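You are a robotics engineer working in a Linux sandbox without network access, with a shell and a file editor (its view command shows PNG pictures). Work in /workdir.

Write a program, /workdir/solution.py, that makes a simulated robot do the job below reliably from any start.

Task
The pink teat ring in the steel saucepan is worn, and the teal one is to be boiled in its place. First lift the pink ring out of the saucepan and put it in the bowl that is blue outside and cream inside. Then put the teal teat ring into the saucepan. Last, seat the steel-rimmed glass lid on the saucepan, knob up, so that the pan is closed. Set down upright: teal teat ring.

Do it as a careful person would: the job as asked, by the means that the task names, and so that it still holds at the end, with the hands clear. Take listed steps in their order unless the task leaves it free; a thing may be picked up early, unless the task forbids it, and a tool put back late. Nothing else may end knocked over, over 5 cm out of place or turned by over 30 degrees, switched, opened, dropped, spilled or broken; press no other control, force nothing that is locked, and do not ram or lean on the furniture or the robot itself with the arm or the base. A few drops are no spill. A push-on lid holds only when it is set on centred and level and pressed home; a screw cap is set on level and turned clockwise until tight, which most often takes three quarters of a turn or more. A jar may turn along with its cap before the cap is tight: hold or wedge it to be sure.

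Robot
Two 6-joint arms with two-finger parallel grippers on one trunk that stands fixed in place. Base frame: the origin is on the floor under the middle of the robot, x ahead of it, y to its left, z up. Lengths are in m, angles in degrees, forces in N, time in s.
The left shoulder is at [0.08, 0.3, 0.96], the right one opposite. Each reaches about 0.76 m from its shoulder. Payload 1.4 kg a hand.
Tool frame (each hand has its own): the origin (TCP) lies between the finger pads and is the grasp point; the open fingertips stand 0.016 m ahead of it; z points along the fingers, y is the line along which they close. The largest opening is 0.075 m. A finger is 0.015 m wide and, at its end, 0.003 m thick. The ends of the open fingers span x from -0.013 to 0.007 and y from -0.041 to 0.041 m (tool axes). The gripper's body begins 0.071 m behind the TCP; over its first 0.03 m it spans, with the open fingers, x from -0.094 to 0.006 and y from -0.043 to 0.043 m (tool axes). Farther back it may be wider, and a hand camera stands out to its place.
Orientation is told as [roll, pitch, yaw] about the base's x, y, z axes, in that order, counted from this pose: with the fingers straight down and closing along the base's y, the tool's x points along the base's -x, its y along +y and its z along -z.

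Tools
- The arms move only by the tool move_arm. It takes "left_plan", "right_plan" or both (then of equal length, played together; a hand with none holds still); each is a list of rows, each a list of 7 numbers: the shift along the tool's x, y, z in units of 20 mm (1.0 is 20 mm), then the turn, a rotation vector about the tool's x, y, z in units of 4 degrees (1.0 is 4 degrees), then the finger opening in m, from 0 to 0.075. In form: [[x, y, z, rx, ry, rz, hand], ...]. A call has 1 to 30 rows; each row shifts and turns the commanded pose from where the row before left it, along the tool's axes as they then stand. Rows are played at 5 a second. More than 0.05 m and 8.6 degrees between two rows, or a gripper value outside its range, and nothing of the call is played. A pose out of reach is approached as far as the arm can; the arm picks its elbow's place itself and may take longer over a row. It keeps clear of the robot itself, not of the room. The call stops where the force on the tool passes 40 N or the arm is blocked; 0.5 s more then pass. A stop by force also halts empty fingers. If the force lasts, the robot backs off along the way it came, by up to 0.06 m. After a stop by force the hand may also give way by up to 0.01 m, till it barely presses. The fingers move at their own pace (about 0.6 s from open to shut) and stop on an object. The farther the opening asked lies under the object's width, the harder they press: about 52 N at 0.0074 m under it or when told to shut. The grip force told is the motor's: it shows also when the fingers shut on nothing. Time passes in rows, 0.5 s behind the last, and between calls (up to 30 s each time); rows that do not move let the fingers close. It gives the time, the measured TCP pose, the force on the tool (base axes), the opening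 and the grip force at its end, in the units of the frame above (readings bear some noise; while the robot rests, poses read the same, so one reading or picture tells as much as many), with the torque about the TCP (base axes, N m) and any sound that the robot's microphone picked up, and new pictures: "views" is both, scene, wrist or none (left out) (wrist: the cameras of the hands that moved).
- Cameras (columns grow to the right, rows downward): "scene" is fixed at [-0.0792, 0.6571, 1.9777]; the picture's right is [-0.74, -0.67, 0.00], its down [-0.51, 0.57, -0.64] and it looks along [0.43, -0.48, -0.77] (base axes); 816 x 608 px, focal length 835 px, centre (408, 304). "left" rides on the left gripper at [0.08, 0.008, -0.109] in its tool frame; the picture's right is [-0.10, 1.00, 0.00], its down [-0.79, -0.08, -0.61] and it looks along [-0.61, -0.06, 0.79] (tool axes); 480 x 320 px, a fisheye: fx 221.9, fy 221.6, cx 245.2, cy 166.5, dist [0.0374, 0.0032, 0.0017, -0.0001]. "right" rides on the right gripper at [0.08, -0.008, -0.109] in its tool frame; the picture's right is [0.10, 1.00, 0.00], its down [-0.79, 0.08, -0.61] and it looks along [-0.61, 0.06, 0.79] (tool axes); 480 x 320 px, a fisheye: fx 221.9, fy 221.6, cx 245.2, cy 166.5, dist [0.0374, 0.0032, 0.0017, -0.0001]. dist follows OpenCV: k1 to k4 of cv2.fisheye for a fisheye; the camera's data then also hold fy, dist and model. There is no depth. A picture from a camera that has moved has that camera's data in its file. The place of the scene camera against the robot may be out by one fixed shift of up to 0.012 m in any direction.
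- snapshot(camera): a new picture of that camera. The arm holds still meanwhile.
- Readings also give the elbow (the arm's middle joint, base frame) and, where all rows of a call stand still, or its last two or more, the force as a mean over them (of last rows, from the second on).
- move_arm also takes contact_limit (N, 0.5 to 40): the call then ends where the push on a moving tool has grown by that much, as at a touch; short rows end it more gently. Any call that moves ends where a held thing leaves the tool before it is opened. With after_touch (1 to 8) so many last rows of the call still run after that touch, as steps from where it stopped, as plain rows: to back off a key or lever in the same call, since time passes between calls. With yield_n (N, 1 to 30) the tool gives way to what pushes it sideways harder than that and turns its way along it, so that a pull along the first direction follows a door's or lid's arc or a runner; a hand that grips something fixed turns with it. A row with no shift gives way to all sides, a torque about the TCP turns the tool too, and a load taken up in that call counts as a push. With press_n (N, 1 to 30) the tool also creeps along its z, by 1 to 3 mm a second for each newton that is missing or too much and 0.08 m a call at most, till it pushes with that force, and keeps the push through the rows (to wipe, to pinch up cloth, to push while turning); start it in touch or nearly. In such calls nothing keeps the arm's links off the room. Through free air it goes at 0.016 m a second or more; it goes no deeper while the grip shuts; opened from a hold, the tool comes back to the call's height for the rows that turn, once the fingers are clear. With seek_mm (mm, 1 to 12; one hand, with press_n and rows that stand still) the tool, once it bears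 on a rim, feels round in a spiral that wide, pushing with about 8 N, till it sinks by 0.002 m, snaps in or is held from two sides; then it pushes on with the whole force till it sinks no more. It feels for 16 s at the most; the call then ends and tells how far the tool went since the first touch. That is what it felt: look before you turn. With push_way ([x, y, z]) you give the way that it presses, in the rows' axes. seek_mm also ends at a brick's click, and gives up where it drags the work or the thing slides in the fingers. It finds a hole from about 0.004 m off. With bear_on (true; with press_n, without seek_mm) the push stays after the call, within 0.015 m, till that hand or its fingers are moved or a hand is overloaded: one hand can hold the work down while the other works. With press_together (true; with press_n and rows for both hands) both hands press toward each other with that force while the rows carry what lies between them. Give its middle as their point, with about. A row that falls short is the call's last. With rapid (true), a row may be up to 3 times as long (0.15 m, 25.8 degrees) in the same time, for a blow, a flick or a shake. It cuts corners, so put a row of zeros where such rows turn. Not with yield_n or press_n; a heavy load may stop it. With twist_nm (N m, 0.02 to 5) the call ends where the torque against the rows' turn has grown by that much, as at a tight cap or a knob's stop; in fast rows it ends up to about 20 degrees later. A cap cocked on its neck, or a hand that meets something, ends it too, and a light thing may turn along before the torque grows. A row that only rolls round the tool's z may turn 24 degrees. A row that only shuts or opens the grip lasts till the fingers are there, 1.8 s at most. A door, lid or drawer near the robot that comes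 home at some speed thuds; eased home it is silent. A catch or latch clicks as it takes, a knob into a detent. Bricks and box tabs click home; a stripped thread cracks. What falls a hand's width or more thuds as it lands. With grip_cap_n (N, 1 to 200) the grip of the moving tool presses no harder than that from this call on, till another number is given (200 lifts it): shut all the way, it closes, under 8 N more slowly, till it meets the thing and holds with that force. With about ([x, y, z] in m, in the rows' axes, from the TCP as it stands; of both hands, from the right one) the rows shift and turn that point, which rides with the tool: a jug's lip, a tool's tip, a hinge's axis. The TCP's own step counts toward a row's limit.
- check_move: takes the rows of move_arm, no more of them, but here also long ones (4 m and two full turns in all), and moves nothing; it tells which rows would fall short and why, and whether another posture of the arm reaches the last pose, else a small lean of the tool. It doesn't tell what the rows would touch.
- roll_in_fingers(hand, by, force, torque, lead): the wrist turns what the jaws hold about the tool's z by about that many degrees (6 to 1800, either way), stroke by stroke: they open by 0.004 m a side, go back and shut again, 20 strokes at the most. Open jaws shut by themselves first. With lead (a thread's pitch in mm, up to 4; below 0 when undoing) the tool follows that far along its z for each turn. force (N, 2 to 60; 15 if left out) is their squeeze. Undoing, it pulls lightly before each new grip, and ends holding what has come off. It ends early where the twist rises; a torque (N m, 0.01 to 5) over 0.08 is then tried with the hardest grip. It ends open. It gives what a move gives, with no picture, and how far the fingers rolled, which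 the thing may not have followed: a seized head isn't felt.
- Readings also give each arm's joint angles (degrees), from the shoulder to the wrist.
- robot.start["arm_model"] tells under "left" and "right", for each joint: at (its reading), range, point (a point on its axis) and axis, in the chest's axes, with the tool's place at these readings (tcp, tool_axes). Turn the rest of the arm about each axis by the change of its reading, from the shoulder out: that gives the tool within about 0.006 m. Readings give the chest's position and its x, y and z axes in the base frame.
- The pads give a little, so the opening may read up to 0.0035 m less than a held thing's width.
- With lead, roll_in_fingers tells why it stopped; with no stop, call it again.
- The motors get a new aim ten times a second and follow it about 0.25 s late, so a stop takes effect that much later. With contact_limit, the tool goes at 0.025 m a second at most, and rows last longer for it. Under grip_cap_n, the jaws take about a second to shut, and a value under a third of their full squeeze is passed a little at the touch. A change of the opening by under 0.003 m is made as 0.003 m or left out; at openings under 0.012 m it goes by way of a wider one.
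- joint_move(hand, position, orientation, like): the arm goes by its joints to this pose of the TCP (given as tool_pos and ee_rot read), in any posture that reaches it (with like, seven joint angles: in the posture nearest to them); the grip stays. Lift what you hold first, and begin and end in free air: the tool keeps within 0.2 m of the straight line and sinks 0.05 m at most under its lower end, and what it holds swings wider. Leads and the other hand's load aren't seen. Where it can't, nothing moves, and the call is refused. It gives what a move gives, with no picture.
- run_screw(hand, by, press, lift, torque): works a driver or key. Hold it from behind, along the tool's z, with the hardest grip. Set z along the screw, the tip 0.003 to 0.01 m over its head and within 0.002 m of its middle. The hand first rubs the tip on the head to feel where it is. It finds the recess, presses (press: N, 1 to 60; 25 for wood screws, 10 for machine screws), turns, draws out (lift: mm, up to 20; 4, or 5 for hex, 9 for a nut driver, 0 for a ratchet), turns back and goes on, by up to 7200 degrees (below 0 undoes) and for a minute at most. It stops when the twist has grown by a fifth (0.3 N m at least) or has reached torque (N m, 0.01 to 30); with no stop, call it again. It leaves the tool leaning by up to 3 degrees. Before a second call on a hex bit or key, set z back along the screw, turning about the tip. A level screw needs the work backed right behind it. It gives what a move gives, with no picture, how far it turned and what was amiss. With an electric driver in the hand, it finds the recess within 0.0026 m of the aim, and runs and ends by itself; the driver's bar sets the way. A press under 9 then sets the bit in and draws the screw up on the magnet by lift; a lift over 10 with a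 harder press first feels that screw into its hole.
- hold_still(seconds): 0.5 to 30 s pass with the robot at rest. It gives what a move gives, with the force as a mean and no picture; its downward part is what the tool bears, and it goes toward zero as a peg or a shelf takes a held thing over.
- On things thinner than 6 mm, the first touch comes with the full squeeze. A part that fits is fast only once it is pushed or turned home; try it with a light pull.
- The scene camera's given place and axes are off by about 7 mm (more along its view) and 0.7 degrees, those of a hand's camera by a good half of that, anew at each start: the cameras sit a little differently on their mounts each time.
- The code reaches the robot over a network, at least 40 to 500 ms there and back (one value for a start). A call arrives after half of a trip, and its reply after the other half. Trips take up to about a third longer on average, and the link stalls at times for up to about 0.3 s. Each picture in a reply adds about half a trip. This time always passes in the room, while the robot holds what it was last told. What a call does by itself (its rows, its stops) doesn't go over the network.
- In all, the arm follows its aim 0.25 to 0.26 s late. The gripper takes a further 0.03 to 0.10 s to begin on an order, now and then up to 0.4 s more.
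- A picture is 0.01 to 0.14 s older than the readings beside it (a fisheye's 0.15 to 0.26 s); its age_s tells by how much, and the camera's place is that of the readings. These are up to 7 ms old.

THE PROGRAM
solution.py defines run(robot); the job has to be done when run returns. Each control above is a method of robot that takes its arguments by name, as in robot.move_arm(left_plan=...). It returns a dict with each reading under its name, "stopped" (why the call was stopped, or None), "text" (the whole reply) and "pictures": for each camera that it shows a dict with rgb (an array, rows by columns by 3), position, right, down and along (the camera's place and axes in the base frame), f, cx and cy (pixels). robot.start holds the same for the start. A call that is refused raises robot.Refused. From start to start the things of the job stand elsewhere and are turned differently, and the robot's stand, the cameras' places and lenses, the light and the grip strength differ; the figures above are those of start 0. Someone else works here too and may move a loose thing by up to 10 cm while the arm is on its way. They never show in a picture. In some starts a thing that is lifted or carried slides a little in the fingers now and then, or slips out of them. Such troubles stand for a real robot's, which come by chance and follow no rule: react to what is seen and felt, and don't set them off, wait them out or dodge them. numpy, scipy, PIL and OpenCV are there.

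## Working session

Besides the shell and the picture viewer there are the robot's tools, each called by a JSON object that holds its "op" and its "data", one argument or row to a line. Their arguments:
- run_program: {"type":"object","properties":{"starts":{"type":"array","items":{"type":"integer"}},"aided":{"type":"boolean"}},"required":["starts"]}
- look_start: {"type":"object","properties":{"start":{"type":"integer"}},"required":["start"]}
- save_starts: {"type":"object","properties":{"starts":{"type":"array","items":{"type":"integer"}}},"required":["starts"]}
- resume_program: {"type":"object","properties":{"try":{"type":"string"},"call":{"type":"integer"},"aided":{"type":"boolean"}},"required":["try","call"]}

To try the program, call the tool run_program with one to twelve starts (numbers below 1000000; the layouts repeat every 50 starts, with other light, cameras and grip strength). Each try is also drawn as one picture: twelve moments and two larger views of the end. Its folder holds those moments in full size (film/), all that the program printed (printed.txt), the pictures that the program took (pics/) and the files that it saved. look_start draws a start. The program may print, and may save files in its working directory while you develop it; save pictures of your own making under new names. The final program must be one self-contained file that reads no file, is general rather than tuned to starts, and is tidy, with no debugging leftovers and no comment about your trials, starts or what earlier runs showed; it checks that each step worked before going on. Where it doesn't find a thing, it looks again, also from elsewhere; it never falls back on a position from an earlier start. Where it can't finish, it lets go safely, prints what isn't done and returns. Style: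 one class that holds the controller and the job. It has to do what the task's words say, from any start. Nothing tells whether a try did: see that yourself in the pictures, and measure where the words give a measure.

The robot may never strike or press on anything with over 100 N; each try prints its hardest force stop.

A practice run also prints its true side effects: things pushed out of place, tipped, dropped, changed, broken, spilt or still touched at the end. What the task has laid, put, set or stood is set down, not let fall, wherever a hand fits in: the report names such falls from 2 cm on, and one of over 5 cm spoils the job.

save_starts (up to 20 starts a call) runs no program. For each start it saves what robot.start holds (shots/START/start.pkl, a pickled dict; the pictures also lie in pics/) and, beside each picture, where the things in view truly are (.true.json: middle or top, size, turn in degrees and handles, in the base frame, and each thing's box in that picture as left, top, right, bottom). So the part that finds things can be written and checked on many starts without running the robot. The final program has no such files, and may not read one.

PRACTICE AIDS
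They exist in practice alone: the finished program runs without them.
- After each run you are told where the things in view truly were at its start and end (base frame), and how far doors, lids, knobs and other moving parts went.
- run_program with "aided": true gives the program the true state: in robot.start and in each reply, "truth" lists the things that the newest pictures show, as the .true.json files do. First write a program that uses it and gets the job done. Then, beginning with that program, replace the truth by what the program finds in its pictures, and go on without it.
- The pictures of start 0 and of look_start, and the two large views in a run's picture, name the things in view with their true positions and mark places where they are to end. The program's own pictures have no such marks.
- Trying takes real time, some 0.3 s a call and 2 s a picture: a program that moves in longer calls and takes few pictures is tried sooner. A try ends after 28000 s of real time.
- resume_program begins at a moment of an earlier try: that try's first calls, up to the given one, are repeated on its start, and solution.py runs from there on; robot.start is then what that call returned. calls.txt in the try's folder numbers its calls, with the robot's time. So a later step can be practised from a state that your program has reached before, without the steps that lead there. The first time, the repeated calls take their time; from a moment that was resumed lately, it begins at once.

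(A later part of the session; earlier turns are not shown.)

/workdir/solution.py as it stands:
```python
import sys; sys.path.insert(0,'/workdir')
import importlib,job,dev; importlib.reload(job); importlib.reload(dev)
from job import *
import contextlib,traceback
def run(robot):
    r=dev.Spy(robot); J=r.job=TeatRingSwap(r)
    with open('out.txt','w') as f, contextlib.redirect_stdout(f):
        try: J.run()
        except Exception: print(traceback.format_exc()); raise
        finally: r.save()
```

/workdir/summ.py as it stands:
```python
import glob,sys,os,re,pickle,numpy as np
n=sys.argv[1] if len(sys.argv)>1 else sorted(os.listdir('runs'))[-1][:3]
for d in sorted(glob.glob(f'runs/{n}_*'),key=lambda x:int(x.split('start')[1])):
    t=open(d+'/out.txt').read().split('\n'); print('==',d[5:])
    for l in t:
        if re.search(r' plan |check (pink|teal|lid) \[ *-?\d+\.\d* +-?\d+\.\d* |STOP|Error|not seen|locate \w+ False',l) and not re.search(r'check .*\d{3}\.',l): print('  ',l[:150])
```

{"op": "run_program", "data": {
  "starts": [0,1,37,40,44,15],
  "aided": true
}}

```text
start 0: the program crashed; ended at 184 s after 100 calls; force stops 0; side effects: none; picture: runs/010_start0/film.png
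truly, at the start (base frame, m): teat ring middle [0.55, 0.08, 0.881], turned -90.0 degrees; cereal bowl middle [0.507, -0.217, 0.884], turned 0.0 degrees; teat ring middle [0.802, 0.216, 0.876], turned -11.0 degrees; saucepan middle [0.633, 0.08, 0.899], turned 0.0 degrees; saucepan lid middle [0.62, 0.315, 0.879], turned -136.0 degrees; top drawer middle [0.599, 0.247, 0.706], slid to 0.0 (shut 0.0, open 0.38); kitchen scale tare button middle [0.682, -0.329, 0.869], slid to -0.0 (shut 0.0, open 0.002); teat cover middle [0.687, 0.633, 0.875], turned -90.0 degrees; pan cupboard left door middle [0.419, -0.236, 0.454], turned to 0.0 degrees (shut 0.0, open 100.0)
truly, at the end (base frame, m): teat ring middle [0.506, -0.216, 0.884], turned -117.0 degrees; cereal bowl middle [0.507, -0.217, 0.884], turned 0.0 degrees; teat ring middle [0.802, 0.216, 0.876], turned -11.0 degrees; saucepan middle [0.633, 0.08, 0.899], turned 0.0 degrees; saucepan lid middle [0.62, 0.315, 0.879], turned -136.0 degrees; spare teat cover middle [0.85, 0.3, 0.875], turned -90.0 degrees; kettle base middle [0.91, 0.06, 0.861], turned -90.0 degrees; top drawer middle [0.599, 0.247, 0.706], slid to 0.0 (shut 0.0, open 0.38); measuring jug middle [0.88, -0.147, 0.922], turned -90.0 degrees; kettle base cord middle [1.054, -0.051, 0.888]; teat cover middle [0.687, 0.633, 0.875], turned -90.0 degrees
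truly, parts that move: top drawer slides from 0 (shut) to 380 (open) mm: 0 at the start, 0 to 0 on the way, 0 at the end; kitchen scale tare button slides from 0 (shut) to 2 (open) mm: -0 at the start, -0 to -0 on the way, -0 at the end; pan cupboard left door turns from 0 (shut) to 100 (open) degrees: 0 at the start, 0 to 0 on the way, 0 at the end; microwave door turns from 0 (shut) to 100 (open) degrees: 0 at the start, 0 to 0 on the way, 0 at the end; kettle switch turns from 0 (shut) to 14 (open) degrees: 0 at the start, 0 to 0 on the way, 0 at the end
Traceback (most recent call last):
  File "solution.py", line 8, in run
    try: J.run()
         ~~~~~^^
  File "/workdir/job.py", line 716, in run
    self.transfer("left", "teal", "pan")
    ~~~~~~~~~~~~~^^^^^^^^^^^^^^^^^^^^^^^
  File "/workdir/job.py", line 710, in transfer
    raise RuntimeError("failed")
RuntimeError: failed

start 1: the program crashed; ended at 114 s after 83 calls; force stops 0; side effects: none; picture: runs/010_start1/film.png
truly, at the start (base frame, m): teat ring middle [0.5, -0.02, 0.881], turned -90.0 degrees; cereal bowl middle [0.448, -0.312, 0.884], turned 78.0 degrees; teat ring middle [0.676, 0.262, 0.876], turned -87.0 degrees; saucepan middle [0.583, -0.02, 0.899], turned 0.0 degrees; saucepan lid middle [0.483, 0.284, 0.879], turned -41.0 degrees; top drawer middle [0.549, 0.147, 0.706], slid to 0.0 (shut 0.0, open 0.38); teat cover middle [0.637, 0.533, 0.875], turned -90.0 degrees; kitchen scale tare button middle [0.632, -0.429, 0.869], slid to -0.0 (shut 0.0, open 0.002); kitchen scale middle [0.715, -0.37, 0.859], turned -87.0 degrees; spare teat cover middle [0.8, 0.2, 0.875], turned -90.0 degrees; pan cupboard left door middle [0.369, -0.336, 0.454], turned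 to 0.0 degrees (shut 0.0, open 100.0)
truly, at the end (base frame, m): teat ring middle [0.447, -0.311, 0.884], turned -125.0 degrees; cereal bowl middle [0.448, -0.312, 0.884], turned 78.0 degrees; teat ring middle [0.676, 0.262, 0.876], turned -87.0 degrees; saucepan middle [0.583, -0.02, 0.899], turned 0.0 degrees; saucepan lid middle [0.483, 0.284, 0.879], turned -41.0 degrees; kitchen scale tare button middle [0.632, -0.429, 0.869], slid to -0.0 (shut 0.0, open 0.002); kitchen scale middle [0.715, -0.37, 0.859], turned -87.0 degrees
truly, parts that move: top drawer slides from 0 (shut) to 380 (open) mm: 0 at the start, 0 to 0 on the way, 0 at the end; kitchen scale tare button slides from 0 (shut) to 2 (open) mm: -0 at the start, -0 to -0 on the way, -0 at the end; pan cupboard left door turns from 0 (shut) to 100 (open) degrees: 0 at the start, 0 to 0 on the way, 0 at the end; microwave door turns from 0 (shut) to 100 (open) degrees: 0 at the start, 0 to 0 on the way, 0 at the end
Traceback (most recent call last):
  File "solution.py", line 8, in run
    try: J.run()
         ~~~~~^^
  File "/workdir/job.py", line 714, in run
    self.transfer("right", "pink", "bowl")
    ~~~~~~~~~~~~~^^^^^^^^^^^^^^^^^^^^^^^^^
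  File "/workdir/job.py", line 710, in transfer
    raise RuntimeError("failed")
RuntimeError: failed

start 37: the program crashed; ended at 187 s after 122 calls; force stops 0; side effects: none; picture: runs/010_start37/film.png
truly, at the start (base frame, m): teat ring middle [0.55, -0.02, 0.881], turned -90.0 degrees; cereal bowl middle [0.514, -0.356, 0.884], turned 70.0 degrees; teat ring middle [0.781, 0.13, 0.876], turned 52.0 degrees; saucepan middle [0.633, -0.02, 0.899], turned 0.0 degrees; saucepan lid middle [0.564, 0.289, 0.879], turned 49.0 degrees; top drawer middle [0.599, 0.147, 0.706], slid to 0.0 (shut 0.0, open 0.38); teat cover middle [0.687, 0.533, 0.875], turned -90.0 degrees; kitchen scale tare button middle [0.682, -0.429, 0.869], slid to -0.0 (shut 0.0, open 0.002); pan cupboard left door middle [0.419, -0.336, 0.454], turned to 0.0 degrees (shut 0.0, open 100.0)
truly, at the end (base frame, m): teat ring middle [0.512, -0.354, 0.884], turned -128.0 degrees; cereal bowl middle [0.514, -0.356, 0.884], turned 70.0 degrees; teat ring middle [0.781, 0.13, 0.876], turned 52.0 degrees; saucepan middle [0.633, -0.02, 0.899], turned 0.0 degrees; saucepan lid middle [0.564, 0.289, 0.879], turned 49.0 degrees; spare teat cover middle [0.85, 0.2, 0.875], turned -90.0 degrees; kettle base middle [0.91, -0.04, 0.861], turned -90.0 degrees; top drawer middle [0.599, 0.147, 0.706], slid to 0.0 (shut 0.0, open 0.38); kettle switch middle [0.839, 0.531, 1.052], turned to 0.0 degrees (shut 0.0, open 14.0); teat cover middle [0.687, 0.533, 0.875], turned -90.0 degrees; measuring jug middle [0.88, -0.247, 0.922], turned -90.0 degrees
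truly, parts that move: top drawer slides from 0 (shut) to 380 (open) mm: 0 at the start, 0 to 0 on the way, 0 at the end; kitchen scale tare button slides from 0 (shut) to 2 (open) mm: -0 at the start, -0 to -0 on the way, -0 at the end; pan cupboard left door turns from 0 (shut) to 100 (open) degrees: 0 at the start, 0 to 0 on the way, 0 at the end; microwave door turns from 0 (shut) to 100 (open) degrees: 0 at the start, 0 to 0 on the way, 0 at the end; kettle switch turns from 0 (shut) to 14 (open) degrees: 0 at the start, 0 to 0 on the way, 0 at the end
Traceback (most recent call last):
  File "solution.py", line 8, in run
    try: J.run()
         ~~~~~^^
  File "/workdir/job.py", line 716, in run
    self.transfer("left", "teal", "pan")
    ~~~~~~~~~~~~~^^^^^^^^^^^^^^^^^^^^^^^
  File "/workdir/job.py", line 710, in transfer
    raise RuntimeError("failed")
RuntimeError: failed

start 40: the program crashed; ended at 40 s after 21 calls; force stops 0; side effects: none; picture: runs/010_start40/film.png
truly, at the start (base frame, m): teat ring middle [0.6, 0.03, 0.881], turned -90.0 degrees; cereal bowl middle [0.569, -0.283, 0.884], turned 120.0 degrees; teat ring middle [0.715, 0.294, 0.876], turned 40.0 degrees; saucepan middle [0.683, 0.03, 0.899], turned 0.0 degrees; saucepan lid middle [0.501, 0.348, 0.879], turned 171.0 degrees; top drawer middle [0.649, 0.197, 0.706], slid to 0.0 (shut 0.0, open 0.38); kitchen scale tare button middle [0.732, -0.379, 0.869], slid to -0.0 (shut 0.0, open 0.002); kitchen scale middle [0.815, -0.32, 0.859], turned -87.0 degrees; pan cupboard left door middle [0.469, -0.286, 0.454], turned to 0.0 degrees (shut 0.0, open 100.0); teat cover middle [0.737, 0.583, 0.875], turned -90.0 degrees
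truly, at the end (base frame, m): teat ring middle [0.6, 0.03, 0.881], turned -90.0 degrees; cereal bowl middle [0.569, -0.283, 0.884], turned 120.0 degrees; teat ring middle [0.715, 0.294, 0.876], turned 40.0 degrees; saucepan middle [0.683, 0.03, 0.899], turned 0.0 degrees; saucepan lid middle [0.501, 0.348, 0.879], turned 171.0 degrees; top drawer middle [0.649, 0.197, 0.706], slid to 0.0 (shut 0.0, open 0.38); kitchen scale middle [0.815, -0.32, 0.859], turned -87.0 degrees; measuring jug middle [0.93, -0.197, 0.922], turned -90.0 degrees
truly, parts that move: top drawer slides from 0 (shut) to 380 (open) mm: 0 at the start, 0 to 0 on the way, 0 at the end; kitchen scale tare button slides from 0 (shut) to 2 (open) mm: -0 at the start, -0 to -0 on the way, -0 at the end; pan cupboard left door turns from 0 (shut) to 100 (open) degrees: 0 at the start, 0 to 0 on the way, 0 at the end
Traceback (most recent call last):
  File "solution.py", line 8, in run
    try: J.run()
         ~~~~~^^
  File "/workdir/job.py", line 714, in run
    self.transfer("right", "pink", "bowl")
    ~~~~~~~~~~~~~^^^^^^^^^^^^^^^^^^^^^^^^^
  File "/workdir/job.py", line 705, in transfer
    self.locate(hand, name)
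    ~~~~~~~~~~~^^^^^^^^^^^^
  File "/workdir/job.py", line 526, in locate
    raise RuntimeError(f"the {name} was not found")
RuntimeError: the pink was not found

start 44: the program crashed; ended at 181 s after 122 calls; force stops 0; side effects: none; picture: runs/010_start44/film.png
truly, at the start (base frame, m): teat ring middle [0.5, -0.02, 0.881], turned -90.0 degrees; cereal bowl middle [0.466, -0.388, 0.884], turned -179.0 degrees; teat ring middle [0.724, 0.116, 0.876], turned 94.0 degrees; saucepan middle [0.583, -0.02, 0.899], turned 0.0 degrees; saucepan lid middle [0.518, 0.206, 0.879], turned -88.0 degrees; top drawer middle [0.549, 0.147, 0.706], slid to 0.0 (shut 0.0, open 0.38); teat cover middle [0.637, 0.533, 0.875], turned -90.0 degrees; kitchen scale tare button middle [0.632, -0.429, 0.869], slid to -0.0 (shut 0.0, open 0.002); spare teat cover middle [0.8, 0.2, 0.875], turned -90.0 degrees; kitchen scale middle [0.715, -0.37, 0.859], turned -87.0 degrees; pan cupboard left door middle [0.369, -0.336, 0.454], turned to 0.0 degrees (shut 0.0, open 100.0)
truly, at the end (base frame, m): teat ring middle [0.462, -0.385, 0.884], turned -133.0 degrees; cereal bowl middle [0.466, -0.388, 0.884], turned -179.0 degrees; teat ring middle [0.724, 0.116, 0.876], turned 94.0 degrees; saucepan middle [0.583, -0.02, 0.899], turned 0.0 degrees; saucepan lid middle [0.518, 0.206, 0.879], turned -88.0 degrees; spare teat cover middle [0.8, 0.2, 0.875], turned -90.0 degrees; kettle base middle [0.86, -0.04, 0.861], turned -90.0 degrees; top drawer middle [0.549, 0.147, 0.706], slid to 0.0 (shut 0.0, open 0.38); kettle switch middle [0.789, 0.531, 1.052], turned to 0.0 degrees (shut 0.0, open 14.0); measuring jug middle [0.83, -0.247, 0.922], turned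 -90.0 degrees; teat cover middle [0.637, 0.533, 0.875], turned -90.0 degrees; kitchen scale tare button middle [0.632, -0.429, 0.869], slid to -0.0 (shut 0.0, open 0.002)
truly, parts that move: top drawer slides from 0 (shut) to 380 (open) mm: 0 at the start, 0 to 0 on the way, 0 at the end; kitchen scale tare button slides from 0 (shut) to 2 (open) mm: -0 at the start, -0 to -0 on the way, -0 at the end; pan cupboard left door turns from 0 (shut) to 100 (open) degrees: 0 at the start, 0 to 0 on the way, 0 at the end; microwave door turns from 0 (shut) to 100 (open) degrees: 0 at the start, 0 to 0 on the way, 0 at the end; kettle switch turns from 0 (shut) to 14 (open) degrees: 0 at the start, 0 to 0 on the way, 0 at the end
Traceback (most recent call last):
  File "solution.py", line 8, in run
    try: J.run()
         ~~~~~^^
  File "/workdir/job.py", line 716, in run
    self.transfer("left", "teal", "pan")
    ~~~~~~~~~~~~~^^^^^^^^^^^^^^^^^^^^^^^
  File "/workdir/job.py", line 710, in transfer
    raise RuntimeError("failed")
RuntimeError: failed

start 15: the program crashed; ended at 19 s after 12 calls; force stops 0; side effects: none; picture: runs/010_start15/film.png
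truly, at the start (base frame, m): teat ring middle [0.5, -0.02, 0.881], turned -90.0 degrees; cereal bowl middle [0.459, -0.295, 0.884], turned -97.0 degrees; teat ring middle [0.576, 0.129, 0.876], turned -101.0 degrees; saucepan middle [0.583, -0.02, 0.899], turned 0.0 degrees; saucepan lid middle [0.434, 0.3, 0.879], turned 128.0 degrees; top drawer middle [0.549, 0.147, 0.706], slid to 0.0 (shut 0.0, open 0.38); kitchen scale tare button middle [0.632, -0.429, 0.869], slid to -0.0 (shut 0.0, open 0.002); teat cover middle [0.637, 0.533, 0.875], turned -90.0 degrees; kitchen scale middle [0.715, -0.37, 0.859], turned -87.0 degrees; pan cupboard left door middle [0.369, -0.336, 0.454], turned to 0.0 degrees (shut 0.0, open 100.0)
truly, at the end (base frame, m): teat ring middle [0.5, -0.02, 0.881], turned -90.0 degrees; cereal bowl middle [0.459, -0.295, 0.884], turned -97.0 degrees; teat ring middle [0.576, 0.129, 0.876], turned -101.0 degrees; saucepan middle [0.583, -0.02, 0.899], turned 0.0 degrees; saucepan lid middle [0.434, 0.3, 0.879], turned 128.0 degrees; kitchen scale tare button middle [0.632, -0.429, 0.869], slid to -0.0 (shut 0.0, open 0.002)
truly, parts that move: top drawer slides from 0 (shut) to 380 (open) mm: 0 at the start, 0 to 0 on the way, 0 at the end; kitchen scale tare button slides from 0 (shut) to 2 (open) mm: -0 at the start, -0 to -0 on the way, -0 at the end; pan cupboard left door turns from 0 (shut) to 100 (open) degrees: 0 at the start, 0 to 0 on the way, 0 at the end
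Traceback (most recent call last):
  File "solution.py", line 8, in run
    try: J.run()
         ~~~~~^^
  File "/workdir/job.py", line 714, in run
    self.transfer("right", "pink", "bowl")
    ~~~~~~~~~~~~~^^^^^^^^^^^^^^^^^^^^^^^^^
  File "/workdir/job.py", line 705, in transfer
    self.locate(hand, name)
    ~~~~~~~~~~~^^^^^^^^^^^^
  File "/workdir/job.py", line 518, in locate
    position, axes = self.view_pose(hand, name, keep)
                     ~~~~~~~~~~~~~~^^^^^^^^^^^^^^^^^^
  File "/workdir/job.py", line 501, in view_pose
    foot, ground = self.place[name], self.ground(name)
                   ~~~~~~~~~~^^^^^^
KeyError: 'pink'
```

```bash
cd /workdir && python summ.py
```

```text
== 010_start0
   pink plan 0.0 42.0 0.0 cost 9.0 reach 0.0126 room 0.0146
   check pink [-3.1  1.4 -0. ] 0.0
   teal plan -10.0 76.0 60.0 cost 129.4 reach 0.0160 room 0.0165
   teal plan -10.0 76.0 60.0 cost 129.7 reach 0.0139 room 0.0173
   teal plan -10.0 76.0 60.0 cost 129.6 reach 0.0140 room 0.0172
   teal plan -10.0 76.0 60.0 cost 129.5 reach 0.0143 room 0.0171
   teal plan -10.0 76.0 60.0 cost 129.3 reach 0.0152 room 0.0168
   teal plan -10.0 76.0 60.0 cost 129.3 reach 0.0150 room 0.0169
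       raise RuntimeError("failed")
   RuntimeError: failed
== 010_start1
   pink plan 0.0 26.0 0.0 cost 2.6 reach 0.0168 room 0.0258
   pink plan 0.0 26.0 0.0 cost 2.6 reach 0.0160 room 0.0258
   pink plan 0.0 30.0 0.0 cost 6.3 reach 0.0136 room 0.0149
   pink plan 0.0 30.0 0.0 cost 6.2 reach 0.0138 room 0.0149
   pink plan 0.0 30.0 0.0 cost 6.2 reach 0.0141 room 0.0148
   pink plan 0.0 30.0 0.0 cost 6.2 reach 0.0142 room 0.0148
       raise RuntimeError("failed")
   RuntimeError: failed
== 010_start15
   KeyError: 'pink'
== 010_start37
   pink plan 0.0 36.0 0.0 cost 3.6 reach 0.0206 room 0.0191
   pink plan 0.0 36.0 0.0 cost 3.6 reach 0.0178 room 0.0195
   pink plan 0.0 36.0 0.0 cost 3.6 reach 0.0185 room 0.0191
   check pink [-2.9  2.1 -0. ] 0.0
   teal plan -10.0 74.0 50.0 cost 126.2 reach 0.0137 room 0.0197
   teal plan -10.0 74.0 50.0 cost 125.3 reach 0.0167 room 0.0195
   teal plan -10.0 74.0 50.0 cost 126.3 reach 0.0135 room 0.0197
   teal plan -10.0 74.0 50.0 cost 125.4 reach 0.0155 room 0.0197
   teal plan -10.0 74.0 50.0 cost 126.5 reach 0.0133 room 0.0197
   teal plan -10.0 76.0 50.0 cost 127.4 reach 0.0161 room 0.0152
       raise RuntimeError("failed")
   RuntimeError: failed
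== 010_start40
   locate pink False s0.58 [-0.1  0.1  0. ]
   locate pink False s0.57 [-0.1 -0.1  0.1]
   locate pink False s0.60 [ 0.1  0.  -0.1]
   locate pink False s0.56 [ 0.  -0.2 -0. ]
   locate pink False s0.59 [ 0.1 -0.  -0.1]
   locate pink False s0.57 [-0.1  0.   0.2]
   locate pink False s0.62 [-0.1  0.   0. ]
       raise RuntimeError(f"the {name} was not found")
   RuntimeError: the pink was not found
== 010_start44
   pink plan 0.0 24.0 0.0 cost 2.4 reach 0.0162 room 0.0270
   pink plan 0.0 24.0 0.0 cost 2.4 reach 0.0163 room 0.0271
   pink plan 0.0 24.0 0.0 cost 2.4 reach 0.0167 room 0.0270
   check pink [-4.4  3.1 -0. ] 0.0
   teal plan 0.0 60.0 -10.0 cost 111.9 reach 0.0121 room 0.0176
   teal plan 10.0 62.0 0.0 cost 112.5 reach 0.0151 room 0.0136
   teal plan -10.0 62.0 10.0 cost 112.0 reach 0.0166 room 0.0158
   teal plan -10.0 62.0 10.0 cost 112.2 reach 0.0168 room 0.0156
   teal plan 0.0 60.0 -10.0 cost 112.4 reach 0.0116 room 0.0182
   teal plan 0.0 60.0 -10.0 cost 111.6 reach 0.0123 room 0.0176
       raise RuntimeError("failed")
   RuntimeError: failed
```

```bash
cd /workdir && sed -i 's/print(traceback.format_exc()); raise/print(traceback.format_exc())/' solution.py; grep -v held runs/010_start1/out.txt | head -42; echo; grep -v held runs/010_start44/out.txt | grep -A9 "teal plan" | head -24; grep -A6 "teal plan" runs/010_start0/out.txt | head -12
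```

```text
locate pink True s0.92 [ 7.8 16.5  2.8]
locate pink True s0.92 [ 0.3 -0.2  0.1]
check pink [ 65.4 310.3   8. ] 0.0
pink plan 0.0 26.0 0.0 cost 2.6 reach 0.0168 room 0.0258
pink 0.05 True s0.93 [0.1 0.1 1.3] err [-0.1  1.1 13. ]
pink 0.018 True s0.89 [-0.2 -0.1  0.3] err [0.  1.1 0.7]
pink 0.003 False s0.58 [0. 0. 0.] err [-3.7 -2.1 -7.3]
locate pink True s0.93 [ 1.  -1.2 -0.3]
check pink [ 66.3 309.1   9.3] 0.0
pink plan 0.0 26.0 0.0 cost 2.6 reach 0.0160 room 0.0258
pink 0.05 True s0.91 [28.6 -4.8  0.3] err [-28.2   5.   15.4]
locate pink True s0.92 [ 0.9 -0.4  1.2]
check pink [ 95.7 303.9  10.8] 0.0
pink plan 0.0 30.0 0.0 cost 6.3 reach 0.0136 room 0.0149
pink 0.05 True s0.92 [-1.4  0.1 -0.3] err [1.2 0.7 1.9]
pink 0.018 False s0.71 [-0.4  0.3  0.2] err [ 0.1 -0.5  1.1]
pink 0.003 False s0.44 [0. 0. 0.] err [-3.3 -3.  -6.4]
locate pink True s0.92 [ 1.7 -0.4 -0.2]
check pink [ 95.7 303.9  10.5] 0.0
pink plan 0.0 30.0 0.0 cost 6.2 reach 0.0138 room 0.0149
pink 0.05 True s0.92 [-1.6  0.7  0. ] err [ 1.1 -0.6  7.7]
pink 0.018 False s0.80 [-0.4  0.9  0.5] err [ 1.2 -1.   1.1]
pink 0.003 False s0.39 [0. 0. 0.] err [-4.1 -3.3 -8.6]
locate pink True s0.91 [ 0.2  0.3 -0.4]
check pink [ 93.9 305.7  10.7] 0.0
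pink plan 0.0 30.0 0.0 cost 6.2 reach 0.0141 room 0.0148
pink 0.05 True s0.71 [-1.7 -1.8 -0. ] err [-0.   0.4  0.3]
pink 0.018 True s0.95 [1.3 1.3 0.3] err [-1.3 -0.7  0.7]
pink 0.003 False s0.32 [0. 0. 0.] err [-3.9 -2.7 -7.5]
locate pink True s0.92 [ 1.3 -0.9 -0.3]
check pink [ 94.7 304.4  10.6] 0.0
pink plan 0.0 30.0 0.0 cost 6.2 reach 0.0142 room 0.0148
pink 0.05 True s0.73 [-1.7 -1.6  0.3] err [-0.2  0.4 -0. ]
pink 0.018 True s0.94 [1.4 1.1 0.1] err [-1.6 -1.4  0.1]
pink 0.003 False s0.43 [0. 0. 0.] err [-3.1 -1.5 -5. ]
pink release 0.0 30.0 0.0 cost 0.0 reach 0.1457 room 0.0283 off 0.6
locate bowl True s0.91 [18.7  8.5 10.9]
locate bowl True s0.93 [0.1 0.2 0.2]
pink release 0.0 30.0 0.0 cost 0.0 reach 0.1265 room 0.0282 off 0.9
put 0.2 True s0.96 [ 0.1  2.3 -1.3] err [-5.  -0.4 -1.4]
put 0.06 True s0.96 [0.  0.2 0.4] err [0.5 0.8 3.8]
put 0.018 False s0.00 [0. 0. 0.] err [-0.  -0.6  1.1]

teal plan 0.0 60.0 -10.0 cost 111.9 reach 0.0121 room 0.0176
teal 0.05 True s0.94 [-6.2 -7.4 -1.8] err [9.1 3.3 6.6]
teal 0.018 False s0.94 [0. 0. 0.] err [2.  1.9 5.9]
locate teal True s0.91 [6.1 6.8 2.2]
locate teal True s0.91 [ 0.5 -0.1 -0.4]
check teal [225.4 138.9  12.4] 0.0
teal plan 10.0 62.0 0.0 cost 112.5 reach 0.0151 room 0.0136
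teal 0.05 True s0.94 [-9.  -8.1 -0.6] err [11.7  5.9  7. ]
teal 0.018 False s0.94 [0. 0. 0.] err [1.4 1.1 2.8]
locate teal True s0.91 [10.4  9.9 -0.3]
locate teal True s0.91 [-0.2  0.   0.1]
check teal [226.6 140.6  11.5] 0.0
teal plan -10.0 62.0 10.0 cost 112.0 reach 0.0166 room 0.0158
teal 0.05 True s0.95 [-9.1 -7.6 -1.8] err [ 8.3  9.9 10.5]
teal 0.018 False s0.95 [0. 0. 0.] err [1.5 2.  0.9]
locate teal True s0.91 [8.  5.  1.9]
locate teal True s0.91 [0.1 0.1 0.3]
check teal [225.6 138.1  11.9] 0.0
teal plan -10.0 62.0 10.0 cost 112.2 reach 0.0168 room 0.0156
teal 0.05 True s0.95 [-8.9 -4.9 -2.2] err [11.1  3.5  8.6]
teal 0.018 False s0.95 [0. 0. 0.] err [1.6 2.3 2. ]
locate teal True s0.91 [8.3 5.2 2.4]
locate teal True s0.91 [ 0.3  0.  -0.3]
check teal [225.3 138.5  11.9] 0.0
teal plan -10.0 76.0 60.0 cost 129.4 reach 0.0160 room 0.0165
teal 0.05 True s0.94 [-4.1 12.1 -3.9] err [  6.3 -12.6   4.6]
teal 0.018 False s0.94 [0. 0. 0.] err [ 0.3 -0.2  2. ]
locate teal True s0.90 [ 7.1 -7.4  1.8]
locate teal True s0.91 [-0.1  0.3  0.1]
check teal [254.3 133.8  10.9] 0.0
teal plan -10.0 76.0 60.0 cost 129.7 reach 0.0139 room 0.0173
teal 0.05 True s0.95 [-7.2  7.3 -1.9] err [ 7.9 -6.   1.2]
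teal 0.018 False s0.95 [0. 0. 0.] err [ 1.2 -0.9 -0.9]
locate teal True s0.90 [ 7.3 -8.2  1.5]
locate teal True s0.90 [-0.3 -0.   0.4]
check teal [254.  132.9  10.8] 0.0
```

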